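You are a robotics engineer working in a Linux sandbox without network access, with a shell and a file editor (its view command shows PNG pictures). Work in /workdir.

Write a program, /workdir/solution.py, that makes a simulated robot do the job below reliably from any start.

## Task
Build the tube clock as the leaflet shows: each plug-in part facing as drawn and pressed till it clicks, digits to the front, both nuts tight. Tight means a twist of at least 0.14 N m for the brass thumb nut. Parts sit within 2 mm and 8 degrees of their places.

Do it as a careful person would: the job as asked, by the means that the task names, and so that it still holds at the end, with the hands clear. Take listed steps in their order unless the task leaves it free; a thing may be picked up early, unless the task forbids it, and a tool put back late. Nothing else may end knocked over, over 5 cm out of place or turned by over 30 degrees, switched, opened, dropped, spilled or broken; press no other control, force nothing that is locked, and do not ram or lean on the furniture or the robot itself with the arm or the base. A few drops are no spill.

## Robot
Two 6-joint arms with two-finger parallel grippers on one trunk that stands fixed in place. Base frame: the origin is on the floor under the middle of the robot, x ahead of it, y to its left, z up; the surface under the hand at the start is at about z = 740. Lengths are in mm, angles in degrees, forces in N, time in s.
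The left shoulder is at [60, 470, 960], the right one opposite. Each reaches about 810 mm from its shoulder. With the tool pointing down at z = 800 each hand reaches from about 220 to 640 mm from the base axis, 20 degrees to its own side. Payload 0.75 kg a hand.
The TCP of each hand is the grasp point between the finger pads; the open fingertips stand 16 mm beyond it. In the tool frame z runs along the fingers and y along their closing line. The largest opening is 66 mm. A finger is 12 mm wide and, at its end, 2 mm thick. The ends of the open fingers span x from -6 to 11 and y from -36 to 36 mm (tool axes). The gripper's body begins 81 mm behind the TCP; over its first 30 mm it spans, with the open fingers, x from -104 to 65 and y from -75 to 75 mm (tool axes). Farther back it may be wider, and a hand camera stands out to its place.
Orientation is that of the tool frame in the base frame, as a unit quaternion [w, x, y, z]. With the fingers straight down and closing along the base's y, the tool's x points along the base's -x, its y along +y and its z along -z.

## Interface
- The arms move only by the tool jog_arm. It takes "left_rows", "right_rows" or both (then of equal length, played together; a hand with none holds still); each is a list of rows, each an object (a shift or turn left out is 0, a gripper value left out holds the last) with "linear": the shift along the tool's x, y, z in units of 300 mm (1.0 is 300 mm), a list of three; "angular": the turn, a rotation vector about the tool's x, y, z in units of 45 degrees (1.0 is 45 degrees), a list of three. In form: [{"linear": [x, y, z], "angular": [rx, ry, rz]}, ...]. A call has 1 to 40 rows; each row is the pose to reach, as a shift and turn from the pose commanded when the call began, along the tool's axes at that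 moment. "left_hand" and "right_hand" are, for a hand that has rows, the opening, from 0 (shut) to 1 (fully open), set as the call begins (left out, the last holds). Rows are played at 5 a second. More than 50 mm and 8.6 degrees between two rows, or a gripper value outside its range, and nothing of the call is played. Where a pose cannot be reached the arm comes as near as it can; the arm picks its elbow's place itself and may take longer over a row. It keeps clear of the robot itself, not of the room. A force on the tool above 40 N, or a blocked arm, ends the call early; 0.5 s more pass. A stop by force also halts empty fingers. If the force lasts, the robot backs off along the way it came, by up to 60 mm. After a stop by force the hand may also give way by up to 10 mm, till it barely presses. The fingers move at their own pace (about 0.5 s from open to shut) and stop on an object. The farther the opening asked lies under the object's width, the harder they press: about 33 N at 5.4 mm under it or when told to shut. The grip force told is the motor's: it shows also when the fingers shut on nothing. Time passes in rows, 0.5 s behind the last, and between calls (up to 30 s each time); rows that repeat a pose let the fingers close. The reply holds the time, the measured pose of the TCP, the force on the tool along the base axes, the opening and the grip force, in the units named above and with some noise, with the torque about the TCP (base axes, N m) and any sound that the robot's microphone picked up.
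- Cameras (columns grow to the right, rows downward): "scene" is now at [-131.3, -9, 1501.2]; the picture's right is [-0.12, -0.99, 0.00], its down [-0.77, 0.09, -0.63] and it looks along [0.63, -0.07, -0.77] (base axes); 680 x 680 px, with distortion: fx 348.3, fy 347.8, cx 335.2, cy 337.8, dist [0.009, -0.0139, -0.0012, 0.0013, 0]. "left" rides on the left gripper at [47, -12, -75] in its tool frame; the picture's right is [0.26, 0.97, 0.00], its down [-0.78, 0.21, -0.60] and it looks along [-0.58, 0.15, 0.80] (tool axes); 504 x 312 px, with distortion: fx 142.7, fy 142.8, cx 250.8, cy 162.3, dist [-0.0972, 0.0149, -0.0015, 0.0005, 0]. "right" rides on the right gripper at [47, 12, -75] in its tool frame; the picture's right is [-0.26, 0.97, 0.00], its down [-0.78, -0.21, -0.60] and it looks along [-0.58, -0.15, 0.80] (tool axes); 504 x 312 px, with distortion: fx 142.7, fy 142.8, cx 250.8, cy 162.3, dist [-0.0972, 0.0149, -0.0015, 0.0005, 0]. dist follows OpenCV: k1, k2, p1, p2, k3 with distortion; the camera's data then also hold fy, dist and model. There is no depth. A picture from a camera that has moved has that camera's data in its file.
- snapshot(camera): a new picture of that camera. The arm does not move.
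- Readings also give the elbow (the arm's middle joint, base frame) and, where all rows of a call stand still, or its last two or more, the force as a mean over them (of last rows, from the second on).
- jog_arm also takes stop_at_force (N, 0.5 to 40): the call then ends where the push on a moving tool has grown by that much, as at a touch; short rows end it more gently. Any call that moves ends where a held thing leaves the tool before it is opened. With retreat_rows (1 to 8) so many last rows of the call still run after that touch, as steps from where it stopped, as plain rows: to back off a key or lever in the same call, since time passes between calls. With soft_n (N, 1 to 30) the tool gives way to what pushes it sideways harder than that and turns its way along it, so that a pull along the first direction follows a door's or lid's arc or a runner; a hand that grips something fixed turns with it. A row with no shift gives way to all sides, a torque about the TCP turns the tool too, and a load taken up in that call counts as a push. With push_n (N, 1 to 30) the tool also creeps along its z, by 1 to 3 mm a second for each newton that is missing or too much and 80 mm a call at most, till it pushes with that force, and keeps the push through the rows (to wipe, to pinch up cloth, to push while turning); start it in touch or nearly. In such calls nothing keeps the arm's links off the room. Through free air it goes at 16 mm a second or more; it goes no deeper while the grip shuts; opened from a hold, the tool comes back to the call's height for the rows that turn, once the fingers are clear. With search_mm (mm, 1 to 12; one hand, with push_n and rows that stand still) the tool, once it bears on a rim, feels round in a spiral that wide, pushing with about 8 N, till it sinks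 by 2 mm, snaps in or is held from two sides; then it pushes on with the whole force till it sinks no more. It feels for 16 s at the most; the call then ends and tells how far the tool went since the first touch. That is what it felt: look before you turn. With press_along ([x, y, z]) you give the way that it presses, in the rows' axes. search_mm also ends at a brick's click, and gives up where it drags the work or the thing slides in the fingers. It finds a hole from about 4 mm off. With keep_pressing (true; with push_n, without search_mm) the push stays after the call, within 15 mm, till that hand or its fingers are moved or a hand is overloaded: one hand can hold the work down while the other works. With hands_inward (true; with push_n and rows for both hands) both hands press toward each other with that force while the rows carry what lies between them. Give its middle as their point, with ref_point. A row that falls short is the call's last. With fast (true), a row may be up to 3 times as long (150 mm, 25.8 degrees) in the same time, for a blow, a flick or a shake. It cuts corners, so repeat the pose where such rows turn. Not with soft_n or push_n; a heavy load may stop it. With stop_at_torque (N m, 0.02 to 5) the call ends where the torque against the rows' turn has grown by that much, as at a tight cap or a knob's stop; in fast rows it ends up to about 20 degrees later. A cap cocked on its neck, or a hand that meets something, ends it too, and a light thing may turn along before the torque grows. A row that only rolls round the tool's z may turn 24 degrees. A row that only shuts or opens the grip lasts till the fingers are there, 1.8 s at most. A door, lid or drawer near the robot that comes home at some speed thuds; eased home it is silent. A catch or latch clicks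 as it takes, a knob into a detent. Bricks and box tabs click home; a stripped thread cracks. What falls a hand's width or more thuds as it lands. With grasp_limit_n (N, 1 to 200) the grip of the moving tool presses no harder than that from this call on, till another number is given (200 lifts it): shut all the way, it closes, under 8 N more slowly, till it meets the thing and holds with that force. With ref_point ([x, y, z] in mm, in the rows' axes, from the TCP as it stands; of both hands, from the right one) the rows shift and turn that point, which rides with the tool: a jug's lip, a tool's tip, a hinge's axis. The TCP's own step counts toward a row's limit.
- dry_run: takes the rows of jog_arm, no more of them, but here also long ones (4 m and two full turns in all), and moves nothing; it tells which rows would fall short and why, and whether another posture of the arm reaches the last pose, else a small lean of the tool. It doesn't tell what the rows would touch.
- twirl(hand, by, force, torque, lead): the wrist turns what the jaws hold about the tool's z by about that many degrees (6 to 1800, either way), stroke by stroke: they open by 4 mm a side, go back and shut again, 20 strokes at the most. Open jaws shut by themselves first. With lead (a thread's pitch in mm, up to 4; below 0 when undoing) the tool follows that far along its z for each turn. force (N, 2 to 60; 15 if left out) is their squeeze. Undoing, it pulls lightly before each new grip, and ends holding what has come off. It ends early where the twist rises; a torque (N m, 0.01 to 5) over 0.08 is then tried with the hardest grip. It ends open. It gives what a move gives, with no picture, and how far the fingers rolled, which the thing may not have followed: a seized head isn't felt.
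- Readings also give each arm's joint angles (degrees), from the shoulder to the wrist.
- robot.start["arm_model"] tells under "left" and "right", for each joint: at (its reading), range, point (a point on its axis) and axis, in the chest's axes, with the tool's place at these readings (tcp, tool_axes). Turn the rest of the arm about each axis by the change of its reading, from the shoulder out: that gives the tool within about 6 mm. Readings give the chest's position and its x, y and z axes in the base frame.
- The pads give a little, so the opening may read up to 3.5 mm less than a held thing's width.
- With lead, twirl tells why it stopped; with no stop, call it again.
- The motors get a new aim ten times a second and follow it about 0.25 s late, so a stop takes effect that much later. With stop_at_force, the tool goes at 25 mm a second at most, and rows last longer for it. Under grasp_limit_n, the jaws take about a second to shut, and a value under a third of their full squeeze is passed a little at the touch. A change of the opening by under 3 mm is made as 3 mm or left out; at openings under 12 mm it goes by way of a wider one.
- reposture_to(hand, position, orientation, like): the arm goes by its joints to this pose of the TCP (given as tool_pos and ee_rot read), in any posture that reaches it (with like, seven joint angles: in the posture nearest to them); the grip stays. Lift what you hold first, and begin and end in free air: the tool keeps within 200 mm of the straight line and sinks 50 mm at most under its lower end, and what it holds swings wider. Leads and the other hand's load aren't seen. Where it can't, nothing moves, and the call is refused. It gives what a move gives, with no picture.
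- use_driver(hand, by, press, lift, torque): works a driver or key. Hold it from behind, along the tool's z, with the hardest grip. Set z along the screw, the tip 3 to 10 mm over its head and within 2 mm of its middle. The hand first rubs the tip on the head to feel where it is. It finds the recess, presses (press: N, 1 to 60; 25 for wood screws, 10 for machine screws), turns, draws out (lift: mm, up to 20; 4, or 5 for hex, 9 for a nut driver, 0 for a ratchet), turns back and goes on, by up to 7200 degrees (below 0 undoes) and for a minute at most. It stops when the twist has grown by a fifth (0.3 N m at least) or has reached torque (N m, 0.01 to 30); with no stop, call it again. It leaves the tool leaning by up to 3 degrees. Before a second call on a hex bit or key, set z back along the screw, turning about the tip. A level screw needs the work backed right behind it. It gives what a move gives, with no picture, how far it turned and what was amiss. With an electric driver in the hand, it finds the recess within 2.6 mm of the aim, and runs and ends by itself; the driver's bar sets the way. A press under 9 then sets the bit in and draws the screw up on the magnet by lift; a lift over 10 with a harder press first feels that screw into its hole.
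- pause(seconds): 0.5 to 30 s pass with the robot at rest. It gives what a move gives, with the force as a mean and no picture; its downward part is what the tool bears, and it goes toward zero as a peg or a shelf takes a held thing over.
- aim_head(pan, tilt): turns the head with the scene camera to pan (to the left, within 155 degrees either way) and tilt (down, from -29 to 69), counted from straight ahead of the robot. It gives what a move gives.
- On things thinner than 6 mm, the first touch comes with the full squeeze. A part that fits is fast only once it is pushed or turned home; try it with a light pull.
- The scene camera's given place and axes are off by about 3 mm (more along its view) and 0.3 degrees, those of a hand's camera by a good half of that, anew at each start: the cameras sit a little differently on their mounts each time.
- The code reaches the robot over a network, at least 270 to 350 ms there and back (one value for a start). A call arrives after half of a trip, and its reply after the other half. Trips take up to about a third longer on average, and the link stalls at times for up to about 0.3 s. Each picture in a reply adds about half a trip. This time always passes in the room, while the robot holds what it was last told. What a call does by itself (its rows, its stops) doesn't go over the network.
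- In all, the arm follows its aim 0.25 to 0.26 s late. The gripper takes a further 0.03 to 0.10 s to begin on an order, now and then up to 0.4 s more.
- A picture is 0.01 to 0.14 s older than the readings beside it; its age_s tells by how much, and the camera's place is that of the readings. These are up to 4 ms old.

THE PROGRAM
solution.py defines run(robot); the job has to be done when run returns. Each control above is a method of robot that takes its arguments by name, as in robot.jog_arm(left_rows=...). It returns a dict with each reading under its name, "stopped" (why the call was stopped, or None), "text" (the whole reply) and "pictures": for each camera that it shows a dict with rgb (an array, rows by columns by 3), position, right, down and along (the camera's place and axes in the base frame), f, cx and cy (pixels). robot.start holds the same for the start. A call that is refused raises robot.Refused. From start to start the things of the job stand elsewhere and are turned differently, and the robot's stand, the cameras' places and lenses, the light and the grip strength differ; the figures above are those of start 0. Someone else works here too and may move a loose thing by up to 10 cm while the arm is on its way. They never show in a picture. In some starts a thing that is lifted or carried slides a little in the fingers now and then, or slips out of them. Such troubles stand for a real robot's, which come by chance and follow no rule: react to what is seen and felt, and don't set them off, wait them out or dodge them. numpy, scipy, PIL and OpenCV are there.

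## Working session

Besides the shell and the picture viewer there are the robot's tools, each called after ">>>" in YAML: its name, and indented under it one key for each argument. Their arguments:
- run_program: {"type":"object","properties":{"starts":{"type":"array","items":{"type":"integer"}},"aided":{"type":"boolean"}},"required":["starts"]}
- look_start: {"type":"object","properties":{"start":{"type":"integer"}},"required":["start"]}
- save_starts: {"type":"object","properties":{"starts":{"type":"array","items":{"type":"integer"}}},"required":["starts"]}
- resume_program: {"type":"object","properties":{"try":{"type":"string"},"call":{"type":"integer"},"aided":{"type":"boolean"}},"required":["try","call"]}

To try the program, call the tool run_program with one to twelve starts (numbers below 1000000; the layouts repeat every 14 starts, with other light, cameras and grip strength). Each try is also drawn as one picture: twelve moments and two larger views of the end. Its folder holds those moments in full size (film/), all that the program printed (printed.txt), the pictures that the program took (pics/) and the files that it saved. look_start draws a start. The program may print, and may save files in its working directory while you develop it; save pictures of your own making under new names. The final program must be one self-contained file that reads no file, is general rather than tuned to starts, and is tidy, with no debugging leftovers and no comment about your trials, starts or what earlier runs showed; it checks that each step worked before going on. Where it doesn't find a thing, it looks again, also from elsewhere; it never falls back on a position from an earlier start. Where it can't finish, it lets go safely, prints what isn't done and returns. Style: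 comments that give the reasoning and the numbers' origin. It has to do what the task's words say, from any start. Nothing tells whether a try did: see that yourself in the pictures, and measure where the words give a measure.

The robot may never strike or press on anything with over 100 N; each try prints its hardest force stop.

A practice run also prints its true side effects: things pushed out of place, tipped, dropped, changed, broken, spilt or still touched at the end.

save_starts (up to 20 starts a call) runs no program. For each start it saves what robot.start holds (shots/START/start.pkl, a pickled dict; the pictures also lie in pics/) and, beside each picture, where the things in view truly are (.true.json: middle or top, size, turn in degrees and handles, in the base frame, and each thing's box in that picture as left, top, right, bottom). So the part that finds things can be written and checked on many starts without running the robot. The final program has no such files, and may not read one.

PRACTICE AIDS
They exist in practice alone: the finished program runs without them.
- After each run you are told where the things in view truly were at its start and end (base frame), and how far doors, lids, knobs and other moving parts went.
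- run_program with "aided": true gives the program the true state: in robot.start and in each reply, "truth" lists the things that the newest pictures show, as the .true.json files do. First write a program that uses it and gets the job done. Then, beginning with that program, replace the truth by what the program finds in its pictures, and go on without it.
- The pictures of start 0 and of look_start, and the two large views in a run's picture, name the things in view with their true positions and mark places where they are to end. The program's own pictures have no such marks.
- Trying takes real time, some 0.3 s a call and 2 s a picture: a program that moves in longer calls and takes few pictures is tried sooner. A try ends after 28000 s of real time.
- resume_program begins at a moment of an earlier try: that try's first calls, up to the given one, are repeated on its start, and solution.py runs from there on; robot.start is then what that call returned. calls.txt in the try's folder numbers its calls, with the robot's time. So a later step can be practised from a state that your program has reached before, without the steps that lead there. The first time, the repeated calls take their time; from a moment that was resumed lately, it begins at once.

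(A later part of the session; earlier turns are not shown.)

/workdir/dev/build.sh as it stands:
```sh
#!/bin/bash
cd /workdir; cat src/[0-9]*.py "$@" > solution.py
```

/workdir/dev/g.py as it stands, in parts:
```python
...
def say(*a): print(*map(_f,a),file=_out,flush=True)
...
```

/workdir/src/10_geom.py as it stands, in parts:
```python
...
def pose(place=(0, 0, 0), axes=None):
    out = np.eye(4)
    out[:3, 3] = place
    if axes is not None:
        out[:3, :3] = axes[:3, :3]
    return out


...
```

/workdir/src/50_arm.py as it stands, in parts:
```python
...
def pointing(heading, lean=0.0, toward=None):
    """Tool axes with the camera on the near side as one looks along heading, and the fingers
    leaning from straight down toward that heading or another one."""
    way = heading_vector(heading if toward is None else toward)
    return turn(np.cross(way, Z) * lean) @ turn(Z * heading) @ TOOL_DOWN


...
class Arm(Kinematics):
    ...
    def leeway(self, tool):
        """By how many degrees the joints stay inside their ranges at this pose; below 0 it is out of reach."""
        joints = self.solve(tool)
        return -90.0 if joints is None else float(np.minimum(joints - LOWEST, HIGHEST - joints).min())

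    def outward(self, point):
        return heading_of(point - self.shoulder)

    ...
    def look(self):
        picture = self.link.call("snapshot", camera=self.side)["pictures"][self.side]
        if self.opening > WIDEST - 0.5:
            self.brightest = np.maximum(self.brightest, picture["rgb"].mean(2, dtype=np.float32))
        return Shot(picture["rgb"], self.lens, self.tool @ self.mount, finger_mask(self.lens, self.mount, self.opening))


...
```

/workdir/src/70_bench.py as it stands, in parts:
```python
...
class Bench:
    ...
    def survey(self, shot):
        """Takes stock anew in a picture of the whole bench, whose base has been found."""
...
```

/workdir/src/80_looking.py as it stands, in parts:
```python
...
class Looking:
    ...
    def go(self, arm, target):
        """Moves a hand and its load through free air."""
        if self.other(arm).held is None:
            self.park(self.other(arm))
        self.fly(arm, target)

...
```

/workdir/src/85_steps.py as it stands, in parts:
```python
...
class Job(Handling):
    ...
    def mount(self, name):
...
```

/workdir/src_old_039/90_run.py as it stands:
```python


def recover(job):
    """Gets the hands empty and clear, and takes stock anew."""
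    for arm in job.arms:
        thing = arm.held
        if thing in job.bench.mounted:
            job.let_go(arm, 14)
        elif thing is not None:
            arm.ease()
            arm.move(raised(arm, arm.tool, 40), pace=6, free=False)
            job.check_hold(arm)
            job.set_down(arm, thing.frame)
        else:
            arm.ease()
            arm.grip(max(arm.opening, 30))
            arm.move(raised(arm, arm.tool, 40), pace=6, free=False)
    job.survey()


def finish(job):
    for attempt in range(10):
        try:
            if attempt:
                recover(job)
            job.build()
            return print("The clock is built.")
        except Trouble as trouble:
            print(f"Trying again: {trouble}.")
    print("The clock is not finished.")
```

```bash
cd /workdir && cat src/82_handling.py
```

```text
# ----------------------------------------------------------------------------
# Handling: taking, letting down into openings, and letting go.
# ----------------------------------------------------------------------------

# Where a part is aimed in one try after another, in units of its play: twice at the middle, then round it.
PECKS = 1.4 * np.array([(0, 0), (0, 0), (1, 0), (-1, 0), (0, 1), (0, -1), (0, 0), (2, 0), (-2, 0), (1, 1), (-1, -1),
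                        (1, -1), (-1, 1), (0, 0)])


class Mouth:
    """An opening or a stud of the base or the rack, as the pose there of a part whose foot just meets it."""

    def __init__(self, bench, holder, seat, height, play):
        self.bench, self.holder, self.play = bench, holder, play
        self.place, self.aside = pose((*seat[:2, 3], height), seat), (0, 0)

    @property
    def frame(self):
        return getattr(self.bench, self.holder) @ shifted(self.place, (*self.aside, 0))

    def tool(self, arm, above):
        return shifted(self.frame, above * Z) @ inv(arm.hold)

    def feet(self, arm, tool):
        return carry(inv(self.frame) @ tool @ arm.hold, arm.held.kind.feet) - arm.held.kind.feet

    def depth(self, arm):
        """How far the held part is in; the plate counts by the hole that is held up most."""
        return -self.feet(arm, arm.tool)[:, 2].max()


class Handling(Looking):
    def take(self, thing, goals, rough=False):
        """Takes a thing with a grip that serves for one of the goals.  Gives the arm and that goal, or None."""
        for _ in range(4):
            choice = plan(self.ready(), thing, goals, self.bench.boxes(thing), rough)
            if choice is None:
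                return None
            arm, grip, goal = choice
            if self.approach(arm, thing, grip):
                self.close_on(arm, thing, grip)
                arm.move(raised(arm, arm.tool, 15), pace=5, free=False)
                arm.move(raised(arm, arm.tool, 15), pace=8)
                self.check_hold(arm)
                return arm, goal
        raise Trouble(f"no steady view of the {thing.kind.name}")

    def approach(self, arm, thing, grip):
        """Brings the open fingers over a thing, looking twice.  Tells whether the grip still serves."""
        planned = thing.frame
        # The last look is taken with the fingertips just above the thing.
        close = pose(Z * (6 + thing.kind.size[-1] - carry(grip.tool, TIP)[2]) / grip.tool[2, 2])
        arm.grip(grip.opening)
        self.go(arm, thing.frame @ grip.tool @ pose(-50 * Z))
        for span in (30, 8):
            self.see_loose(arm, thing, span)
            tool = thing.frame @ grip.tool
            if (abs(gap(thing.frame, planned)[5]) > 12 or arm.leeway(tool) < 0
                    or room_cost(tool, grip.opening, self.bench.boxes(thing), 0) == np.inf):
                return False
            arm.settle(tool @ close, 1.2, 1 if span > 8 else 2)
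        return True

    def feel_table(self, arm, thing, grip):
        """Lets the open fingertips down on the table beside a part.

        Far from the base the arm's height is some 3 mm off, and the pictures' error lies along their line of sight.
        """
        tool, sight = thing.frame @ grip.tool, thing.frame[:3, 3] - (arm.tool @ arm.mount)[:3, 3]
        arm.move(tool, shifted(tool, Z * (thing.frame[2, 3] - 6 - carry(tool, PAD)[:, 2].min())), pace=4, free=False)
        felt = carry(arm.tool, PAD)[:, 2].min()
        thing.frame = shifted(thing.frame, sight * np.clip(felt - thing.frame[2, 3], -5, 3) / sight[2])

    def close_on(self, arm, thing, grip):
        name = thing.kind.name
        if name in TIP_HEIGHTS and name != "tube" and not thing.perched:
            self.feel_table(arm, thing, grip)
        tool = thing.frame @ grip.tool
        arm.move(tool, pace=4, free=False)
        # Closing shakes the joints loose and the hand may sink, which matters where the pads have only 4 mm to hold.
        for attempt in range(4):
            if attempt:
                arm.grip(grip.opening)
            arm.settle(tool, 0.9, 3, height=1.5)
            before = arm.tool
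            arm.grip(0)
            if max(abs(frame[2, 3] - tool[2, 3]) for frame in (before, arm.tool)) < (2.5 if name in DEEP_GRIPS else 1.2):
                break
        # The pads give by 3.5 mm at most.
        if not -4.5 < arm.opening - grip.width < 2:
            self.let_go(arm, max(grip.opening - arm.opening, 3))
            self.put_by(thing)
            raise Trouble(f"the {name} is not square between the fingers")
        arm.held, arm.grasp, arm.emptied, arm.hold = thing, grip, False, inv(arm.tool) @ thing.frame
        # The pads have drawn the thing to their middle.
        arm.hold[1, 3] = inv(grip.tool)[1, 3]
        if thing in self.bench.loose:
            self.bench.loose.remove(thing)
        self.see_gripped(arm)

    def let_go(self, arm, gape=8):
        arm.ease()
        arm.grip(min(arm.opening + gape, WIDEST))
        arm.held = None
        arm.move(arm.tool @ pose(-14 * Z), pace=4, free=False)
        arm.move(arm.tool @ pose(-36 * Z), pace=12)

    def hover(self, arm, mouth):
        """Brings the held part just over a mouth."""
        self.go(arm, mouth.tool(arm, 25))
        for above in (8, 3.5):
            self.see_both(arm, mouth.holder)
            arm.move(mouth.tool(arm, above), pace=6)

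    def lift_off(self, arm, mouth):
        if mouth.depth(arm) > -1.2:
            arm.ease()
            arm.move(shifted(arm.tool, Z * (mouth.depth(arm) + 3.5)), pace=3, free=False)

    def pecks(self, arm, mouth):
        """Shifts a mouth's aim from try to try, with a new picture before every other one."""
        for count, aside in enumerate(PECKS):
            if count and count % 2 == 0:
                self.lift_off(arm, mouth)
                self.see_both(arm, mouth.holder)
            mouth.aside = aside * mouth.play
            yield count
        raise Trouble(f"the {arm.held.kind.name} does not go into its place")

    def land(self, arm, mouth, depth):
        """Lets the held part down by that depth below a mouth.  Gives how far it got.

        The joints stick and slip by a millimetre, so the hand tries poses in the air till one of them is right.
        """
        self.lift_off(arm, mouth)
        for tries in range(14):
            above = -mouth.depth(arm)
            miss = np.linalg.norm(mouth.feet(arm, arm.tool_at(arm.dipped(arm.joints, above)))[:, :2], axis=1).max()
            if miss < mouth.play * (1 + 0.08 * tries) and 1.2 < above < 6:
                break
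            goal = arm.joints_for(mouth.tool(arm, 0))
            arm.follow([arm.dipped(goal, -above if 2 < above < 5 else -3.5)], free=above > 1.2)
        self.check_hold(arm)
        arm.dip(depth - mouth.depth(arm))
        arm.pushed = True
        return mouth.depth(arm)

    def lower(self, arm, mouth, depth):
        """Takes the held part on down by steps, as long as it follows.  A step that is blocked pushes with 7 N."""
        while mouth.depth(arm) < depth - 1.5:
            goal = min(mouth.depth(arm) + 7, depth + 1)
            arm.move(mouth.tool(arm, -goal), pace=3, free=False)
            self.check_hold(arm)
            if goal > depth or mouth.depth(arm) < goal - 4:
                break

    def insert(self, arm, mouth, depth):
        """Takes the held part into a hole or over a stud, and on to that depth."""
        self.hover(arm, mouth)
        for _ in self.pecks(arm, mouth):
            if self.land(arm, mouth, 4) > 1.5:
                self.lower(arm, mouth, min(depth, 6.5))
                # A part that stands on the edge may have slid up in the fingers instead.
                self.see_both(arm, mouth.holder)
                if mouth.depth(arm) > min(0.5 * depth, 3.2):
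                    return self.lower(arm, mouth, depth)

    def set_down(self, arm, goal):
        """Lowers the held thing on to a level place, 3 mm farther than it should go, or a tube into the rack."""
        bench, thing = self.bench, arm.held
        if thing.kind.name == "tube":
            mouth = Mouth(bench, "rack", inv(bench.rack) @ goal, RACK_TOP, 0.5)
            self.insert(arm, mouth, RACK_TOP - RACK_FLOOR)
            goal = shifted(mouth.frame, Z * (RACK_FLOOR - RACK_TOP))
        else:
            self.go(arm, shifted(goal @ inv(arm.hold), 18 * Z))
            arm.settle(shifted(goal @ inv(arm.hold), 14 * Z), 1.0, 2)
            self.check_hold(arm)
            arm.move(shifted(goal @ inv(arm.hold), -3 * Z), pace=3, free=False)
        thing.frame = upright(arm.tool @ arm.hold, goal[2, 3])
        if thing.kind.name == "base":
            bench.base = thing.frame
        else:
            bench.loose.append(thing)
        self.let_go(arm, 14)

    def spare_places(self, thing, avoid):
        """Goals for a part: on the open table with room round them and within easy reach, or the rack's free holes."""
        bench = self.bench
        if thing.kind.name == "tube":
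            holes = [bench.rack @ level(x, y, RACK_FLOOR) for x, y in HOLES]
            return [(0.02 * apart(hole, pose(self.nearest(hole).shoulder)), hole @ level(0, 0, 0, yaw)) for hole in holes
                    for yaw in ALL_ROUND if all(apart(hole, other.frame) > 15 for other in bench.loose if other is not thing)]
        boxes = bench.boxes(thing) + [(avoid, (130, 55, 20))] + [(pose(place), (12, 10)) for place in bench.clutter]
        places = [np.array([x, y, TABLE]) for x in range(290, 521, 25) for y in range(-375, 276, 25)]
        places = [place for place in places if room_around(place[None] + 5 * Z, boxes) > 38
                  and min(norm((place - arm.shoulder)[:2]) for arm in self.ready()) < 540]
        places.sort(key=lambda place: norm(place - thing.frame[:3, 3]))
        return [(0.01 * norm(place - thing.frame[:3, 3]), level(*place, yaw)) for place in places[:12] for yaw in ALL_ROUND[::2]]

    def shift(self, thing, avoid):
        """Takes a part to a free place where it is easy to get at."""
        taken = self.take(thing, self.spare_places(thing, avoid), rough=True)
        if taken is None:
            self.put_by(thing)
            raise Trouble(f"the {thing.kind.name} is out of reach")
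        self.set_down(*taken)

    def put_back(self, arm):
        """Sets the held thing down on a free place, or else where it came from."""
        bench, thing = self.bench, arm.held
        if thing.kind.name != "base":
            shot = next(self.head_pictures())
            bench.find_base(shot)
            bench.find_rack(shot)
        goals, boxes = [] if thing.kind.large else self.spare_places(thing, bench.base), bench.boxes(thing)
        goals = [(cost + reach_cost(arm, goal @ inv(arm.hold), 20), goal) for cost, goal in goals + [(20, thing.frame)]]
        goals = [(cost + room_cost(goal @ inv(arm.hold), arm.opening + 14, boxes, 0), goal)
                 for cost, goal in sorted(goals, key=first_of)[:30] if cost < np.inf]
        self.set_down(arm, min(goals + [(1e3, thing.frame)], key=first_of)[1])

    def clear_hands(self):
        """Gets both hands empty and up from the work."""
        for arm in self.arms:
            if arm.held in self.bench.mounted:
                self.let_go(arm, 14)
            elif not arm.parked:
                arm.ease()
                arm.move(raised(arm, arm.tool, 40), pace=6, free=False)
            self.check_hold(arm)
            if arm.held is not None:
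                self.put_back(arm)
```

```bash
cd /workdir && cat src/85_steps.py src/90_run.py dev/g.py dev/x.py
```

```text
# ----------------------------------------------------------------------------
# The job.
# ----------------------------------------------------------------------------

# Where the base is built on: across the robot, digits toward it, near enough for both arms to reach all of it.
WORK_PLACE = (300.0, -20.0, -90.0)
# How nearly a part is aimed: about the play between it and its socket, hole or stud.
PLAY = {"sleeve": 0.6, "plate": 0.45, "nut": 0.6, "tube": 0.8}
# The torques at which tightening strokes stop.  The reading is some 0.03 N m unsure, so it takes two stops well
# over the 0.14 N m asked for; a weak grip slips on the knurl at about 0.2.
TORQUES = (0.2, 0.2, 0.2, 0.2, 0.18, 0.18, 0.17, 0.17)


class Job(Handling):
    def prepare(self):
        """Calibrates the arms and brings the base to where both can work on it."""
        first = self.nearest(self.bench.base)
        if first not in self.ready():
            self.learn_arms((first, VIEWS))
        if apart(self.bench.base, level(*WORK_PLACE[:2], 0)) > 90 or abs(wrap(yaw_of(self.bench.base) - WORK_PLACE[2])) > 12:
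            self.place_base()
            self.survey()
        self.learn_arms(*((arm, VIEWS[3:6] if arm in self.ready() else VIEWS) for arm in (first, self.other(first))))

    def place_base(self):
        bench = self.bench

        def in_the_way(place):
            return [thing for thing in bench.loose
                    if room_around(carry(thing.frame, thing.cloud()), [(place, (110, 35, 50))]) < 18]

        def cost(place):
            off = gap(place, level(*WORK_PLACE[:2], TABLE, WORK_PLACE[2]))
            return 0.2 * abs(off[0]) + 0.15 * abs(off[1]) + 0.2 * abs(off[5]) + 12 * len(in_the_way(place))

        x, y, yaw = WORK_PLACE
        place = min((level(x + dx, y + dy, TABLE, yaw + turned) for dx in range(0, 61, 15) for dy in range(-40, 61, 20)
                     for turned in (0, -10, 10)), key=cost)
        for thing in in_the_way(place):
            self.shift(thing, place)
        taken = self.take(Thing(KINDS["base"], upright(bench.base, TABLE)), [(0, place)])
        if taken is None:
            raise Trouble("the base is out of reach")
        self.see_held(taken[0], taken[0].look())
        self.set_down(*taken)

    def fetch(self, name):
        """Takes up a part of this kind.  Gives the arm and the part's pose on the base."""
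        bench = self.bench
        if not bench.of_kind(name):
            self.hunt(name)
        # The near row of tubes goes first, as it hides the far one.
        thing = min(bench.of_kind(name), key=lambda thing: (not thing.perched, thing.frame[0, 3]))
        for _ in range(3):
            if thing in bench.racked():
                self.face_tube(thing)
            base = upright(bench.base, TABLE)
            taken = self.take(thing, [(self.seat_cost(name, seat), base @ seat @ level(0, 0, 0, yaw))
                                      for seat in bench.wanted(name) for yaw in (ALL_ROUND if thing.kind.round else [0])])
            if taken is not None:
                return taken[0], inv(base) @ taken[1]
            self.shift(thing, base)
        raise Trouble(f"no grip for the {name}")

    def seat_cost(self, name, seat):
        """A tube's seat beside another tube suits few grips, so it is filled as soon as one does."""
        beside = any(thing.kind.name == "tube" and apart(thing.frame, seat) < 30 for thing in self.bench.mounted)
        return 4.0 if name == "tube" and not beside else 0.0

    def book(self, thing, seat, height):
        thing.frame = pose((*seat[:2, 3], height))
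        self.bench.mounted.append(thing)

    def push_home(self, arm, at, forces):
        """Presses harder and harder till the click."""
        for force in forces:
            if "snap" in self.link.heard:
                break
            arm.press(-Z * force, at)
        return "snap" in self.link.heard

    def set_module(self, arm, seat):
        """Sets a module into its socket, where it stands 2 mm lower than on the rim."""
        socket, rim = Mouth(self.bench, "base", seat, RIM, 0.4), Mouth(self.bench, "base", shifted(seat, 2.5 * Y), RIM, 1.0)
        self.hover(arm, rim)
        # Pictures leave the module's height in doubt along their line of sight, so it is felt on the rim first.
        higher = np.clip(self.land(arm, rim, 4), -2.5, 3.0)
        frame = arm.tool @ arm.hold
        sight = frame[:3, 3] - (arm.tool @ arm.mount)[:3, 3]
        arm.hold = arm.taken = inv(arm.tool) @ shifted(frame, sight * higher / sight[2])
        for _ in self.pecks(arm, socket):
            self.land(arm, socket, 3)
            # The socket rubs; more than 5 N would tip a module that stands on the rim.
            arm.press(-4 * Z, TIP)
            # Fingertips that end low on the module meet the rim before it is down.
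            if socket.depth(arm) > np.clip(carry(inv(arm.hold), PAD)[:, 2].min() - 0.8, 0.8, 1.5):
                return

    def set_tube(self, arm, seat):
        """Takes a tube through its hole in the plate and into the ring under that."""
        self.insert(arm, Mouth(self.bench, "base", seat, PLATE_TOP, PLAY["tube"]), PLATE_TOP - RIM)
        ring = Mouth(self.bench, "base", seat, RING_TOP, 0.5)
        for count in self.pecks(arm, ring):
            if count:
                self.land(arm, ring, 4)
            arm.press(-8 * Z, TIP)
            if ring.depth(arm) > 2.3:
                return

    def plug_in(self, arm, seat):
        """Sets a module or a tube into its socket and presses it till it clicks."""
        bench, thing, self.link.heard = self.bench, arm.held, ""
        tube = thing.kind.name == "tube"
        (self.set_tube if tube else self.set_module)(arm, seat)
        if self.push_home(arm, TIP, (16, 21) if tube else (10,)):
            self.book(thing, seat, SEATED)
            return self.let_go(arm)
        # The fingers cannot follow a module into its socket, so the last push comes from above.
        thing.frame = bench.base @ shifted(seat, Z)
        bench.loose.append(thing)
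        self.let_go(arm)
        self.press_on(arm, carry(seat, Z * thing.kind.size[-1]), (8, 15, 21, 27, 33))
        if "snap" not in self.link.heard:
            raise Trouble(f"the {thing.kind.name} does not click home")
        bench.loose.remove(thing)
        self.book(thing, seat, SEATED)

    def press_on(self, arm, point, forces):
        """Presses with the shut fingertips on a point of the clock."""
        arm.grip(0)
        self.see_base(arm, arm.look())
        axes = (inv(self.bench.base) @ arm.tool)[:3, :3]
        tool = self.bench.base @ Grip(point[:2], axes, point[2], point[2] + 3, 0, 0, 0).tool
        arm.move(shifted(tool, 8 * Z), pace=10)
        arm.settle(shifted(tool, 6 * Z), 0.8, 3)
        arm.move(shifted(tool, -2 * Z), pace=3, free=False)
        self.push_home(arm, TIP, forces)
        arm.ease()
        arm.move(arm.tool @ pose(-40 * Z), pace=8, free=False)

    def slip_on(self, arm, seat):
        """Lets a sleeve, the plate or a nut down over the studs.  A nut stops where its thread begins."""
        thing = arm.held
        rest = NUT_LOOSE if thing.kind.name == "nut" else seat[2, 3]
        self.insert(arm, Mouth(self.bench, "base", seat, STUD, PLAY[thing.kind.name]), STUD - rest)
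        self.book(thing, seat, rest)
        self.let_go(arm, 16)

    def bed_plate(self, arm, plate):
        """The plate may hang askew on a stud; a light push beside that stud lets it drop."""
        for _ in range(3):
            holes = carry(self.see_mounted(arm, plate)[1], plate.kind.feet)
            high = holes[holes[:, 2].argmax()]
            if high[2] < PLATE_SEAT + 2.5:
                return
            self.link.heard = ""
            self.press_on(arm, np.array([0.85 * high[0], 12, PLATE_TOP]), (3,))
        raise Trouble("the plate does not lie flat on the sleeves")

    def mount(self, name):
        arm, seat = self.fetch(name)
        thing = arm.held
        if name in PLUGS or name == "tube":
            self.plug_in(arm, seat)
        else:
            self.slip_on(arm, seat)
        if name == "plate":
            self.bed_plate(arm, thing)
        print(f"{name}: in place")

    def nuts(self):
        return [thing for thing in self.bench.mounted if thing.kind.name == "nut"]

    def grip_nut(self, nut, spin, aside=0.0):
        """Grips a nut from straight above at a spin of the wrist, so many mm off the wrist's axis."""
        arm = self.nearest(self.bench.base @ nut.frame)

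        def tool():
            at = carry(self.bench.base, nut.frame[:3, 3])
            return pose(at + 19 * Z, pointing(arm.outward(at) - spin)) @ pose(-aside * X) @ pose((*arm.bend[:2, 3], 0))

        if norm(gap(arm.tool, tool())[:3]) > 20:
            arm.grip(34)
            self.go(arm, shifted(tool(), 22 * Z))
        else:
            arm.move(shifted(tool(), 4 * Z))
        self.see_base(arm, arm.look())
        arm.move(tool(), pace=4, free=False)
        arm.settle(tool(), 0.8, 2)
        arm.grip(0)
        if abs(arm.opening - 19.5) > 2.5:
            if arm.opening < 10 and not nut.snug:
                self.bench.mounted.remove(nut)
            self.let_go(arm, 34 - arm.opening)
            raise Trouble("the nut is not between the fingers")
        arm.held, arm.emptied, arm.hold = nut, False, inv(arm.tool) @ self.bench.base @ nut.frame
        return arm

    def loosen_grip(self, arm):
        arm.ease()
        arm.grip(34)
        arm.held = None

    def run_down(self, nut):
        """Turns a nut down by strokes of the wrist till it meets the plate.  A stroke fills one call's 40 rows."""
        for _ in range(12):
            arm = self.grip_nut(nut, -150)
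            stroke = [arm.joints + angle * WRIST for angle in np.arange(1, 40) * 7.7]
            nut.snug = "torque" in str(arm.follow(stroke, hold=0, free=False, stop_at_torque=0.06)["stopped"])
            self.loosen_grip(arm)
            # The thread's pitch is 0.75 mm.
            nut.frame[2, 3] = max(nut.frame[2, 3] - 0.75 * (arm.joints[5] - stroke[0][5]) / 360, NUT_SEAT)
            if nut.snug:
                return arm.move(arm.tool @ pose(-40 * Z), pace=8)
        raise Trouble("the nut does not come down")

    def hold_clock(self, nut, heading):
        """Holds the clock by a nut, with the hand leaning away from the other one."""
        bench = self.bench
        arm, grip = self.nearest(bench.base @ nut.frame), Grip((0, 0), pointing(heading, 35), 2.5, 13, 21, 14, 0)
        arm.grip(grip.opening)
        self.go(arm, pose((bench.base @ nut.frame)[:3, 3]) @ grip.tool @ pose(-25 * Z))
        self.see_base(arm, arm.look())
        tool = pose((bench.base @ nut.frame)[:3, 3]) @ grip.tool
        arm.move(tool, pace=4, free=False)
        arm.settle(tool, 0.8, 2)
        arm.grip(0)
        arm.held, arm.emptied, arm.hold = nut, False, inv(grip.tool)
        return arm

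    def tighten(self, nut, far_nut):
        """Tightens a nut while the other hand holds the clock by the other one; the base alone turns at 0.16 N m."""
        place, far = (self.bench.base @ thing.frame for thing in (nut, far_nut))
        heading = heading_of((place - far)[:3, 3])
        helper = self.hold_clock(far_nut, heading)
        # The hand's short side, the camera's, faces the other hand as far as the wrist's range allows.
        spin = np.clip(wrap(self.nearest(place).outward(place[:3, 3]) - heading) - 40, -165, 85)
        reached, nut.tries = [], nut.tries + 1
        for torque in TORQUES:
            arm = self.grip_nut(nut, spin, 1.5)
            stroke = [arm.order + angle * WRIST for angle in np.arange(1, 40) * 1.5]
            if "torque" in str(arm.play(stroke, stop_at_torque=torque)["stopped"]):
                reached.append(torque)
            self.loosen_grip(arm)
            if len(reached) == 2:
                break
        self.let_go(arm, 0)
        self.let_go(helper, 14)
        nut.snug = nut.tight = len(reached) == 2
        if not nut.tight:
            raise Trouble("the nut does not get tight")
        nut.frame[2, 3] = NUT_SEAT
        print(f"nut: tight at {min(reached)} N m")

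    def build(self):
        """Does what is left of the leaflet's steps, in their order."""
        self.survey()
        if len(self.ready()) < 2:
            self.prepare()
        for name, _ in STEPS:
            while True:
                # A nut is run down at once, as it lies loose on its stud.
                for nut in self.nuts():
                    if not nut.snug:
                        self.run_down(nut)
                if not self.bench.wanted(name):
                    break
                self.mount(name)
            if name == "nut":
                for nut, far_nut in (self.nuts(), self.nuts()[::-1]):
                    if not nut.tight and nut.tries < 2:
                        self.tighten(nut, far_nut)
        for arm in self.arms:
            self.park(arm)

    def left_to_do(self):
        left = [f"{len(self.bench.wanted(name))} x {name}" for name, _ in STEPS if self.bench.wanted(name)]
        return left + ["tightening a nut"] * (2 - sum(nut.tight for nut in self.nuts()))


def finish(job):
    """Builds on after each trouble, till the same step has failed six times."""
    failures, left = 0, None
    while failures < 6:
        try:
            if failures:
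                job.clear_hands()
            job.build()
            break
        except (Trouble, job.link.robot.Refused) as trouble:
            print(f"Trouble: {trouble}.")
            failures, left = failures + 1 if job.left_to_do() == left else 1, job.left_to_do()
    try:
        job.clear_hands()
        for arm in job.arms:
            job.park(arm)
    except (Trouble, job.link.robot.Refused) as trouble:
        print(f"Trouble: {trouble}.")
    print("Not done: " + ", ".join(job.left_to_do()) + "." if job.left_to_do() else "The clock is built.")

# ---- dev harness
import time, pickle, os, sys, types, atexit, traceback, glob, copyreg
np.set_printoptions(suppress=True,precision=1,linewidth=200)
_out=open('out.txt','w'); _T0=time.process_time()
def _f(x):
    if isinstance(x,(float,np.floating)): return round(float(x),2)
    if isinstance(x,np.ndarray): return '['+' '.join(f'{v:.1f}' for v in x.ravel())+']'
    return x
def say(*a): print(*map(_f,a),file=_out,flush=True)
GRIPF={}; SHOTS=[]; MOVES=[]; TRUTH={}; NCALL=[0]; JOB=[None]
NAMES={'base':'clock base','plate':'gold cover plate','rack':'tube rack','chip':'controller chip','red module':'red power module','blue module':'blue timer module','buzzer':'round buzzer','sleeve':'black sleeve','nut':'brass thumb nut','tube':'digit tube'}
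_call=Link.call
def _logged(self,name,**kw):
    r=_call(self,name,**kw); NCALL[0]+=1
    if r.get('truth'): TRUTH['last']=r['truth']['things'] if isinstance(r['truth'],dict) else r['truth']
    GRIPF.update({s:r[s+'_grip_force'] for s in ('left','right') if s+'_grip_force' in r})
    if r.get('heard'): say('   HEARD',r['heard'],NCALL[0])
    extra=[l for l in r['text'].split('\n') if l.split(':')[0] not in r and 'joints allow' not in l and l.strip()]
    if name!='snapshot' and (extra or r['stopped'] or 'push_n' in kw): say('   call',NCALL[0],str(r['stopped'])[:64],str(extra)[:200] if extra else '',*[r[k] for k in r if 'since the first' in k])
    if name=='snapshot' and kw['camera']=='scene': SHOTS.append(dict(tag='scene',side='scene',picture={k:v for k,v in r['pictures']['scene'].items() if k!='rgb'},call=NCALL[0],truth=TRUTH.get('last')))
    return r
Link.call=_logged
_look=Arm.look
def _look2(self):
    s=_look(self)
    SHOTS.append(dict(tag=sys._getframe(1).f_code.co_name,side=self.side,camera=s.camera,joints=self.joints.copy(),opening=self.opening,mount=self.mount.copy(),blur=self.lens.blur,call=NCALL[0],truth=TRUTH.get('last'),held=self.held and (self.held.kind.name,self.hold.copy()),base=JOB[0].bench.base))
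    return s
Arm.look=_look2
_learn=Arm.learn
def _learn2(self,short,way,travel):
    MOVES.append((self.side,NCALL[0],self.joints.copy(),short.copy(),way.copy(),travel,self.sag.copy(),self.slack.copy(),self.opening,self.held and self.held.kind.name)); _learn(self,short,way,travel)
Arm.learn=_learn2
LAST={}
_fit=fit
def fit(*a,**k):
    m=_fit(*a,**k); LAST['m']=m; ALLM.append(m); del ALLM[:-6]; return m
ALLM=[]; SPOTS=[]
_spot=spot
def spot(*a,**k):
    r=_spot(*a,**k); SPOTS.append(r[0]); return r
def vs(name,F):
    c=[t for t in TRUTH.get('last') or [] if t['name']==NAMES[name]]
    if not c: return ''
    h=KINDS[name].size[-1] if name!='base' else 49; mid=carry(F,(0,0,h/2)); t=min(c,key=lambda t:norm(mid-t['centre']))
    d=mid-t['centre']; d[2]=mid[2]-sum(t['foot_top_z'])/2
    return f"err {_f(d)}"+('' if KINDS[name].round else f" {wrap(yaw_of(F)-t['yaw'],180 if name=='rack' else 360):.1f}")+(f" tilt {t['tilt']}" if t.get('tilt') else '')
def hook(cls,name,after=None,before=None):
    f=getattr(cls,name)
    def g(*a,**k):
        c=before(*a,**k) if before else None
        r=f(*a,**k)
        if after: after(r,c,*a,**k)
        return r
    setattr(cls,name,g)
def n_(): return f"#{len(SHOTS)-1}"
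hook(Looking,'see_base',lambda r,c,j,arm,shot: (VERB or LAST['m'].score<.6 or norm(gap(j.bench.base,c)[:3])>2.5) and say('   base',n_(),LAST['m'].score,LAST['m'].shown,'moved',gap(j.bench.base,c)[[0,1,2,5]],vs('base',j.bench.base)),lambda j,arm,shot:j.bench.base)
def _ms(): return ' '.join('%.2f'%m.score for m in ALLM[-4:])
hook(Looking,'see_loose',lambda r,c,j,arm,t,s: say('   loose',n_(),t.kind.name,_ms(),'spot %.2f'%max(SPOTS+[0]),'moved',gap(t.frame,c)[[0,1,5]],vs(t.kind.name,t.frame)),lambda j,arm,t,s:(ALLM.clear(),SPOTS.clear(),t.frame)[2])
hook(Looking,'see_held',lambda r,c,j,arm,shot: say('   held',n_(),r,*(['moved',gap(arm.hold,c)] if arm.hold is not c else []),vs(arm.held.kind.name,arm.tool@arm.hold)),lambda j,arm,shot:arm.hold)
hook(Looking,'survey',lambda r,c,j: say('survey',n_(),'base',vs('base',j.bench.base),'|'.join(t.kind.name[:4]+' '+_vv(t) for t in j.bench.loose if t.kind.name!='tube'),'rack',j.bench.rack is not None and vs('rack',j.bench.rack)))
def _vv(t):
    s=vs(t.kind.name,t.frame); return s.replace('err ','') if s else str(_f(t.frame[:2,3]))
hook(Looking,'hunt',lambda r,c,j,name: say('hunt found',n_(),[_vv(t) for t in j.bench.of_kind(name)]),lambda j,name:say('== hunt',name,NCALL[0]))
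hook(Handling,'take',lambda r,c,j,t,*a,**k: r and say('  took',t.kind.name,'open',r[0].opening,'grip',GRIPF[r[0].side],'call',NCALL[0]))
hook(Looking,'face_tube',lambda r,c,j,t: say('  face',n_(),len(SHOTS)-c,'views',LAST['m'].score,vs('tube',t.frame)),lambda j,t:len(SHOTS))
hook(Arm,'press',lambda r,c,arm,F,*a,**k: say('   press',-F[2],'F',arm.force,'moved',gap(arm.tool,c)[:3],arm.held and 'z %.1f'%((inv(JOB[0].bench.base)@arm.tool@arm.hold)[2,3])),lambda arm,*a,**k:arm.tool)
hook(Looking,'see_rack',lambda r,c,j,arm,shot: (VERB or LAST['m'].score<.62) and say('   rack',n_(),LAST['m'].score,LAST['m'].shown,vs('rack',j.bench.rack),'z',j.bench.rack[2,3]-740))
hook(Looking,'learn_arm',lambda r,c,j,arm,v: say('learn',arm.side,len(arm.views),'blur',arm.lens.blur,'mount',arm.mount[:3,3]-arm.told_mount[:3,3],'off',arm.offsets,'stand',arm.stand,vs('base',j.bench.base)))
hook(Looking,'see_mounted',lambda r,c,j,arm,t: say('  mounted',n_(),t.kind.name,r[0],gap(r[1],t.frame),'true',vs(t.kind.name,j.bench.base@t.frame)))
hook(Handling,'land',lambda r,c,j,arm,m,d: say('  land',np.array(m.aside),NCALL[0]-c,'calls depth',r,'at',m.feet(arm,arm.tool)[:,:2]),lambda *a:NCALL[0])
hook(Handling,'lower',lambda r,c,j,arm,m,d: say('  lower',d,'depth',m.depth(arm),'F',arm.force))
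hook(Handling,'feel_table',lambda r,c,j,arm,t,g: say('   table',arm.side,t.frame[2,3]-c[2,3],vs(t.kind.name,t.frame)),lambda j,arm,t,g:t.frame)
hook(Looking,'see_gripped',lambda r,c,j,arm: say('   gripped',n_(),LAST['m'].score,'moved',gap(arm.hold,c)[[0,1,2,5]],'tip',carry(inv(arm.hold),PAD)[:,2].min(),vs(arm.held.kind.name,arm.tool@arm.hold)),lambda j,arm:arm.hold)
def nuts_(): return [(t['foot_top_z'][0],t['yaw']) for t in TRUTH.get('last') or [] if 'nut' in t['name']]
hook(Job,'run_down',lambda r,c,j,*a: say('  down',NCALL[0]-c,'calls',nuts_()),lambda *a:NCALL[0])
hook(Job,'hold_clock',lambda r,c,j,*a: say('  helper',r.opening,nuts_(),[t['yaw'] for t in TRUTH.get('last') or [] if 'clock base' in t['name']]))
hook(Job,'tighten',lambda r,c,j,*a: say('  nuts',nuts_()))
def _rec(job):
    say('== recover call',NCALL[0],'last shot',n_(),'last scores',_ms()); say(*[l.strip()[19:] for l in EXC[-1].split('\n') if 'File' in l and not l.endswith('in g')][-5:]); save(job)
hook(Handling,'clear_hands',None,_rec)
EXC=['']
def _ti(self,*a): Exception.__init__(self,*a); EXC.append(''.join(traceback.format_stack()[:-1]))
Trouble.__init__=_ti
hook(Job,'prepare',None,lambda j:save(j))
_plan=plan
def plan(arms,thing,*a,**k):
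    r=_plan(arms,thing,*a,**k)
    say('  plan',thing.kind.name,thing.frame[:2,3],yaw_of(thing.frame),*(['none'] if r is None else [r[0].side,'lean %.0f roll %.0f'%tuple(-np.degrees(np.arcsin(r[1].tool[2,:2]))),'w',r[1].width,'to',r[2][:2,3],'leeway',r[0].leeway(thing.frame@r[1].tool),r[0].leeway(r[2]@r[1].tool)])); return r
_print=print
def print(*a,**k):
    _print(*a,**k)
    if 'file' not in k: _print('>>',*a,'call',NCALL[0],'cpu',round(time.process_time()-_T0),file=_out,flush=True)
VERB=False
def dump(): pickle.dump(SHOTS,open('log.pkl','wb')); pickle.dump(MOVES,open('moves.pkl','wb'))
class _P(pickle.Pickler):
    def persistent_id(self,o):
        if isinstance(o,Kind): return ('kind',o.name)
        if isinstance(o,Lens): return ('lens',[k for k,v in self.lenses.items() if v is o][0],o.blur)
        if o is self.robot: return ('robot',)
def save(job):
    dump()
    with open(f'state{NCALL[0]}.pkl','wb') as f:
        p=_P(f); p.robot=job.link.robot; p.lenses={a.side:a.lens for a in job.arms}|{'scene':job.bench.lens}; p.dump(job)
    if not os.path.exists('lenses.pkl'): pickle.dump({k:dict(rgb=np.zeros((v.height,v.width),bool),f=v.focus[0],fy=v.focus[1],cx=v.middle[0],cy=v.middle[1],dist=v.dist) for k,v in p.lenses.items()},open('lenses.pkl','wb'))
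def restore(robot,run,call):
    d=glob.glob(f'/workdir/runs/{run}*/state{call}.pkl')[0]; L=pickle.load(open(os.path.dirname(d)+'/lenses.pkl','rb'))
    class U(pickle.Unpickler):
        def persistent_load(self,i):
            if i[0]=='kind': return KINDS[i[1]]
            if i[0]=='robot': return robot
            l=Lens(L[i[1]]); l.blur=i[2]; return l
    NCALL[0]=call; return U(open(d,'rb')).load()
hook(Job,'mount',None,lambda j,name:(say('==',name,'call',NCALL[0]),save(j)))
hook(Job,'tighten',None,lambda j,*a:(say('== tighten call',NCALL[0]),save(j)))
hook(Job,'place_base',None,lambda j,*a:(say('== place_base call',NCALL[0]),save(j)))
_m=types.ModuleType('sol'); sys.modules['sol']=_m
for _k,_v in list(globals().items()):
    if isinstance(_v,type) and _v.__module__==__name__: _v.__module__='sol'; setattr(_m,_k,_v)
def run(robot):
    job=JOB[0]=restore(robot,*RESUME) if RESUME else Job(robot)
    try: main(job)
    except Exception: say(*[l for l in traceback.format_exc().split('\n') if 'File' in l and not l.endswith('in g')][-5:],traceback.format_exc().split('\n')[-2]); _print('FAILED')
    finally: dump()
RESUME=None
def main(job): finish(job)
RESUME=('043_start23',1082); VERB=False
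def tubes_(): return [(t['centre'][1],t['foot_top_z'][0],t['yaw'],t.get('tilt')) for t in TRUTH['last'] if 'digit tube' in t['name'] and t['centre'][0]<350], [t['yaw'] for t in TRUTH['last'] if 'clock base' in t['name']]
def main(job):
    b=job.bench; tube=b.mounted[-1]; arm=job.arms[0]
    grip=[g for g in grips(Thing(tube.kind,b.base@tube.frame)) if abs(g.tool[2,2])>.999 and abs(g.tool[1,1])>.99]
    grip=max(grip,key=lambda g:arm.leeway(b.base@tube.frame@g.tool))
    arm.grip(27)
    job.go(arm,b.base@tube.frame@grip.tool@pose(-35*Z)); job.see_base(arm,arm.look()); say(tubes_())
    tool=b.base@tube.frame@grip.tool
    arm.move(tool,pace=4,free=False); arm.settle(tool,.8,3); arm.grip(0); arm.look(); say('gripped',arm.opening,tubes_(),arm.torque)
    for i in range(5):
        arm.play([arm.order+3*WRIST]*5); t=arm.torque[2]; arm.look(); say('twist',arm.joints[5],t,tubes_())
    arm.ease(); arm.grip(27); arm.look(); say('open',tubes_()); arm.settle(tool,.8,3); arm.grip(0)
    for F in (3,6,9,12,16,20):
        z=arm.tool[2,3]; arm.press(F*Z,TIP); f=arm.force; arm.look(); say('pull',F,f,arm.tool[2,3]-z,tubes_())
    job.let_go(arm); arm.look(); say(tubes_())
```

```bash
cd /workdir && cat dev/common.py dev/show.py dev/u1.py dev/u2.py; ls v | head -50; ls runs | tail -20
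```

```text
import sys; sys.path.insert(0,'/workdir/dev')
from view import *
import glob,json,os
from scipy.spatial.transform import Rotation
for _f in sorted(glob.glob('/workdir/src/[0-9]*.py')): exec(compile(open(_f).read(),_f,'exec'))
np.set_printoptions(suppress=True,precision=2,linewidth=200)
def q2R(q): return Rotation.from_quat([q[1],q[2],q[3],q[0]]).as_matrix()
def campose(p):
    u,_,v=np.linalg.svd(np.stack([p['right'],p['down'],p['along']],1)); return pose(p['position'],u@v)
def start(i): return pickle.load(open(f'/workdir/shots/{i}/start.pkl','rb'))
_S3=start(3); LENS={s:Lens(_S3['pictures'][s]) for s in ('left','right')}
def shot_of(d,lens=None):
    lens=lens or LENS[d['side']]
    return Shot(d['rgb'],lens,d['camera'],finger_mask(lens,d['mount'],d['opening']))
def crop(sh,p,r,size=240):
    c=sh.pixels(np.array(p,float)); k=size/(2*r*143/norm(np.array(p)-sh.camera[:3,3]))
    return cv2.warpAffine(sh.image,np.array([[k,0,size/2-k*c[0]],[0,k,size/2-k*c[1]]]),(size,size),flags=cv2.INTER_CUBIC)

def lenses(run):
    d=glob.glob(f'/workdir/runs/{run}*')[0]; L=pickle.load(open(d+'/lenses.pkl','rb')); out={}
    for k,v in L.items():
        if 'rgb' in v: out[k]=Lens(v)
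        else: out[k]=Lens.__new__(Lens); out[k].__dict__.update(v)
    return out
def shots(run):
    S=load(run); L=lenses(run)
    for d in S:
        if d['side']!='scene':
            L[d['side']].blur=d['blur']; d['lens']=L[d['side']]
    return S
def shot_of(d,lens=None):
    lens=lens or d.get('lens') or LENS[d['side']]
    return Shot(d['rgb'],lens,d['camera'],finger_mask(lens,d['mount'],d['opening']))

def state(run,call):
    d=glob.glob(f'/workdir/runs/{run}*')[0]; L=lenses(run); G=globals()
    class U(pickle.Unpickler):
        def find_class(self,m,n): return G[n] if m=='sol' else super().find_class(m,n)
        def persistent_load(self,i):
            if i[0]=='kind': return KINDS[i[1]]
            if i[0]=='robot': return None
            L[i[1]].blur=i[2]; return L[i[1]]
    return U(open(f'{d}/state{call}.pkl','rb')).load()
def states(run): return sorted(int(f.split('state')[-1][:-4]) for f in glob.glob(f'/workdir/runs/{run}*/state*.pkl'))
NAMES={'base':'clock base','plate':'gold cover plate','rack':'tube rack','chip':'controller chip','red module':'red power module','blue module':'blue timer module','buzzer':'round buzzer','sleeve':'black sleeve','nut':'brass thumb nut','tube':'digit tube'}
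def true(d,name): return [t for t in d['truth'] or [] if t['name']==NAMES[name]]
def trio(m,k=3): return [up(m.image,k),up(m.drawn,k),up(128+3*m.error,k)]
from common import *
# usage: show.py run cols scale idx...   (crop round the fingertips; scale<=1.5 shows whole pictures)
S=load(sys.argv[1]); cols=int(sys.argv[2]); k=float(sys.argv[3]); idx=[int(i) for i in sys.argv[4:]] or [i for i in range(len(S)) if S[i]['side']!='scene']
ims=[]
for i in idx:
    d=S[i]
    if d['side']=='scene' or k<=1.5: ims.append(up(d['rgb'],k)); continue
    c=LENS[d['side']].pixels(carry(inv(d['mount']),np.array([4.,0,18])))
    w,h=170,130; x0,y0=int(c[0]-w/2),int(c[1]-h*.55)
    ims.append(up(d['rgb'][y0:y0+h,x0:x0+w],k))
sheet(ims,cols,'/workdir/v/a.png',[f"{i} {S[i]['tag']}" for i in idx])
from common import *
ims=[];lab=[]
for run,call,i in (('043_start16',86,26),('043_start22',65,23),('043_start25',65,23)):
    S=shots(run); job=state(run,call); th=job.bench.of_kind('chip')[0]; d=S[i]; shot=shot_of(d); kind=th.kind; frame=th.frame
    t=true(d,'chip')[0]; print(run,t['centre'],t['yaw'],frame[:3,3],yaw_of(frame))
    reach=30*shot.lens.focus[0]/norm(frame[:3,3]-shot.camera[:3,3])
    R=[]
    for yaw in kind.turns:
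        s,f=spot(shot,kind.solids,frame@level(0,0,0,yaw),reach); R.append((s,f))
    print(' '.join('%d:%.2f(%d,%d)'%(y,s,*(f[:2,3]-frame[:2,3])) for y,(s,f) in zip(kind.turns,R)))
    m=fit(shot,kind.solids,level(*frame[:3,3],t['yaw']),(4,4,*ON_TABLE,8),(2,1,0)); print('from truth yaw',m.score,gap(m.frame,frame))
    ims+=trio(m,5); 
    s,f=max(R,key=first_of); m=fit(shot,kind.solids,f,(4,4,*ON_TABLE,8),(2,1,0)); ims+=trio(m,5); print('best',m.score,gap(m.frame,frame))
sheet(ims,6,'/workdir/v/a.png')
from common import *
# dataset of close looks at small parts: positives (truth pose + offset) 
SM=['chip','red module','blue module','buzzer','sleeve','nut']
out=[]
for d0 in sorted(glob.glob('/workdir/runs/043_*')+glob.glob('/workdir/runs/041_*')):
    run=os.path.basename(d0); S=shots(run)
    for i,d in enumerate(S):
        if d['tag']!='see_loose': continue
        tool=d['camera']@inv(d['mount']); tip=carry(tool,TIP); aim=tip+tool[:3,2]*(745-tip[2])/tool[2,2]
        c=[(norm(np.array(t['centre'])[:2]-aim[:2]),n,t) for n in SM for t in true(d,n) if t['foot_top_z'][0]<742]
        if tip[2]>815 or not c: continue
        dist,n,t=min(c,key=first_of)
        if dist>16: continue
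        out.append(dict(run=run,i=i,name=n,true=t,aim=aim,blur=d['blur'],d={k:d[k] for k in ('side','camera','mount','opening','file')}))
pickle.dump(out,open('close.pkl','wb')); print(len(out),{n:sum(o['name']==n for o in out) for n in SM})
ims=[];lab=[]
for o in out:
    if o['name'] in('chip','nut'):
        d=Lazy(o['d']); sh=shot_of(d); ims.append((o['name'],crop(sh,np.r_[o['aim'][:2],745],26,120),f"{o['run'][-2:]} {o['i']}"))
ims.sort(key=first_of)
sheet([i[1] for i in ims],13,'/workdir/v/a.png',[i[2] for i in ims])
a.png
b.png
buzzerr.png
c.png
chipc.png
moduleb.png
moduler.png
nutb.png
platep.png
sleeveb.png
039_start3
039_start7
040_start2
040_start5
041_start2
041_start5
042_start2
043_start14
043_start15
043_start16
043_start17
043_start18
043_start19
043_start20
043_start21
043_start22
043_start23
043_start24
043_start25
044_start23
```

View /workdir/start0/pics/000_scene.png

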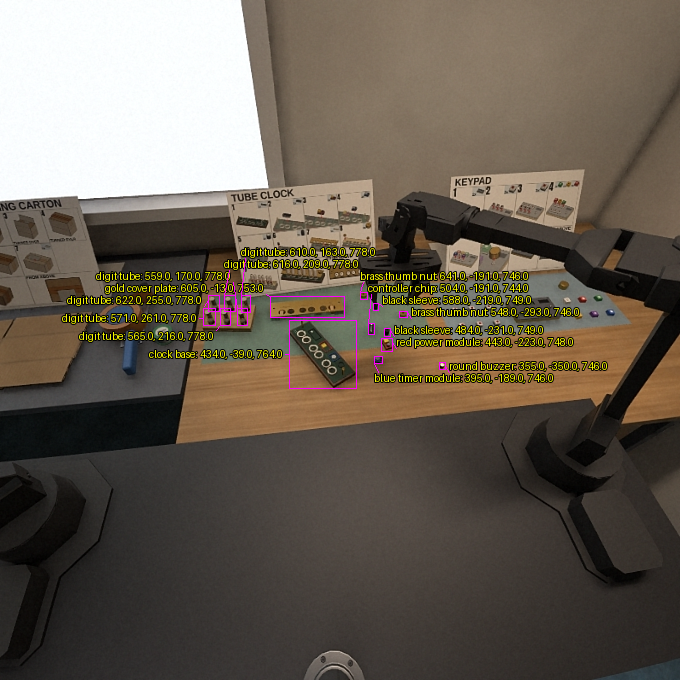

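```bash
cd /workdir && ls runs | head -30; ls runs/001_start0/pics 2>/dev/null | head -40; ls dev | tr '\n' ' '; cat dev/view.py; du -sh runs; df -h . | tail -1
```

```text
002_start3
003_start0
004_start3
005_start3
006_start3
006_start7
007_start3
008_start3
008_start9
009_start3
010_start3
011_start3
012_start3
013_start3
014_start3
015_start3
016_start3
017_start3
018_start3
019_start3
020_start3
021_start3
022_start3
023_start3
024_start3
025_start3
026_start0
027_start0
028_start0
029_start0
b1.py b2.py b3.py b4.py ba.pkl ba1.py ba2.py ba3.pkl ba3.py ba4.py baseP.pkl baseP0.pkl baseP1.pkl basefit.pkl basefit.py basefit2.py basefit3.py basefit4.py build.sh close.pkl common.py det.py e1.py e10.py e11.py e12.py e13.py e14.py e15.py e16.py e17.py e2.py e3.py e4.py e5.py e6.py e7.py e8.py e9.py fing.pkl fingers.py fingers2.py fingers3.py g.py gam.py gam2.py gr.py gr2.py h.py j1.py j2.py j3.py j4.py k1.py kin1.pkl kin1.py kin2.py kin3.py l1.py l2.py lay.py lib0.py mv.py mv2.py mv3.py mv4.py o1.txt o2.txt ov.py p1.py parts.py pl.py pl.sh pl2.py pln.py prof.py q1.py q2.py q3.py q4.py q5.py r1.py r2.py r3.py r4.py r5.py s1.py shape.py show.py sv.py t1.py t2.py t3.py tube.pkl tube.py tube2.py tube3.py u1.py u2.py view.py x.py import sys; sys.path.insert(0,'/workdir/dev')
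import numpy as np, cv2, pickle
from PIL import Image, ImageDraw
def load(run):
    import glob
    d=glob.glob(f'/workdir/runs/{run}*')[0]
    S=pickle.load(open(d+'/log.pkl','rb'))
    if S and 'rgb' not in S[0]:
        import os
        F=sorted([f for f in glob.glob(d+'/pics/*.png') if not os.path.basename(f).startswith('000')],key=lambda f:int(os.path.basename(f).split('_')[0]))
        if len(F)!=len(S): print('pics',len(F),'log',len(S))
        S=[Lazy(s,file=f) for s,f in zip(S,F[len(F)-len(S):] if len(F)-len(S) in (1,3) and 0 else F)]
    return S
class Lazy(dict):
    def __missing__(self,k):
        if k=='rgb': return np.array(Image.open(self['file']).convert('RGB'))
        raise KeyError(k)
def sheet(ims,cols,fn,labels=None):
    w=max(i.shape[1] for i in ims); h=max(i.shape[0] for i in ims); rows=-(-len(ims)//cols)
    W=np.zeros((rows*h,cols*w,3),np.uint8)
    for k,i in enumerate(ims):
        i=np.ascontiguousarray(np.clip(i,0,255).astype(np.uint8))
        if i.ndim==2: i=np.dstack([i]*3)
        if labels: cv2.putText(i,str(labels[k]),(3,14),0,.45,(255,0,255),1)
        W[k//cols*h:k//cols*h+i.shape[0],k%cols*w:k%cols*w+i.shape[1]]=i
    Image.fromarray(W).save(fn)
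def up(im,k): return cv2.resize(im,None,fx=k,fy=k,interpolation=cv2.INTER_CUBIC)
3.0G	runs
/dev/vda        252G  4.4G   77G   6% /
```

```bash
cd /workdir && ls runs/002_start3/pics | head -50; ls runs/003_start0/pics | head -40; ls runs/002_start3 runs/003_start0
```

```text
000_left.json
000_left.png
000_right.json
000_right.png
000_scene.json
000_scene.png
000_left.json
000_left.png
000_right.json
000_right.png
000_scene.json
000_scene.png
010_right.json
010_right.png
011_scene.json
011_scene.png
runs/002_start3:
pics

runs/003_start0:
calls.txt
film
film.png
log.pkl
pics
printed.txt
solution.py
```

```bash
cd /workdir && cat > dev/x.py <<'EOF'
def main(job):
    job.survey()
    arm=job.arms[1]
    for y,z in ((60,880),(-40,880),(-120,880),(-120,820),(-20,820),(70,820)):
        p=np.array([735.,y,z])
        for lean in (70,60,50,40):
            axes=pointing(arm.outward(p)*.5,lean)
            tool=pose(p-axes@(np.array([-.25,0,1])*150+arm.mount[:3,3]),axes)
            if arm.leeway(tool)>2: break
        say(y,z,lean,tool[:3,3],arm.leeway(tool))
        try: job.go(arm,tool); arm.look()
        except Trouble as t: say(t)
EOF
dev/build.sh dev/g.py dev/x.py
```

```text
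(no output)
```

>>> run_program:
  starts: [0]
  aided: true

```text
start 0: the program ran to its end; ended at 57 s after 13 calls; force stops 0; side effects: none; picture: runs/045_start0/film.png
truly, at the start (base frame, mm): clock base middle [434.0, -39.0, 764.0], turned -152.0 degrees; gold cover plate middle [605.0, -13.0, 753.0], turned -89.0 degrees; black sleeve middle [588.0, -219.0, 749.0], turned 28.0 degrees; black sleeve middle [484.0, -231.0, 749.0], turned 68.0 degrees; controller chip middle [504.0, -191.0, 744.0], turned 167.0 degrees; red power module middle [443.0, -223.0, 748.0], turned -167.0 degrees; blue timer module middle [395.0, -189.0, 746.0], turned -110.0 degrees; round buzzer middle [355.0, -350.0, 746.0], turned 79.0 degrees; brass thumb nut middle [548.0, -293.0, 746.0], turned -114.0 degrees; brass thumb nut middle [641.0, -191.0, 746.0], turned -85.0 degrees; digit tube middle [571.0, 261.0, 778.0], turned -89.0 degrees; digit tube middle [565.0, 216.0, 778.0], turned -111.0 degrees; digit tube middle [559.0, 170.0, 778.0], turned -72.0 degrees; digit tube middle [622.0, 255.0, 778.0], turned -102.0 degrees; digit tube middle [616.0, 209.0, 778.0], turned -85.0 degrees; digit tube middle [610.0, 163.0, 778.0], turned -125.0 degrees
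truly, at the end (base frame, mm): clock base middle [434.0, -39.0, 764.0], turned -152.0 degrees; gold cover plate middle [605.0, -13.0, 753.0], turned -89.0 degrees; black sleeve middle [588.0, -219.0, 749.0], turned 28.0 degrees; black sleeve middle [484.0, -231.0, 749.0], turned 68.0 degrees; controller chip middle [504.0, -191.0, 744.0], turned 167.0 degrees; red power module middle [443.0, -223.0, 748.0], turned -167.0 degrees; blue timer module middle [395.0, -189.0, 746.0], turned -110.0 degrees; round buzzer middle [355.0, -350.0, 746.0], turned 79.0 degrees; brass thumb nut middle [548.0, -293.0, 746.0], turned -114.0 degrees; brass thumb nut middle [641.0, -191.0, 746.0], turned -85.0 degrees; digit tube middle [571.0, 261.0, 778.0], turned -89.0 degrees; digit tube middle [565.0, 216.0, 778.0], turned -111.0 degrees; digit tube middle [559.0, 170.0, 778.0], turned -72.0 degrees; digit tube middle [622.0, 255.0, 778.0], turned -102.0 degrees; digit tube middle [616.0, 209.0, 778.0], turned -85.0 degrees; digit tube middle [610.0, 163.0, 778.0], turned -125.0 degrees
```

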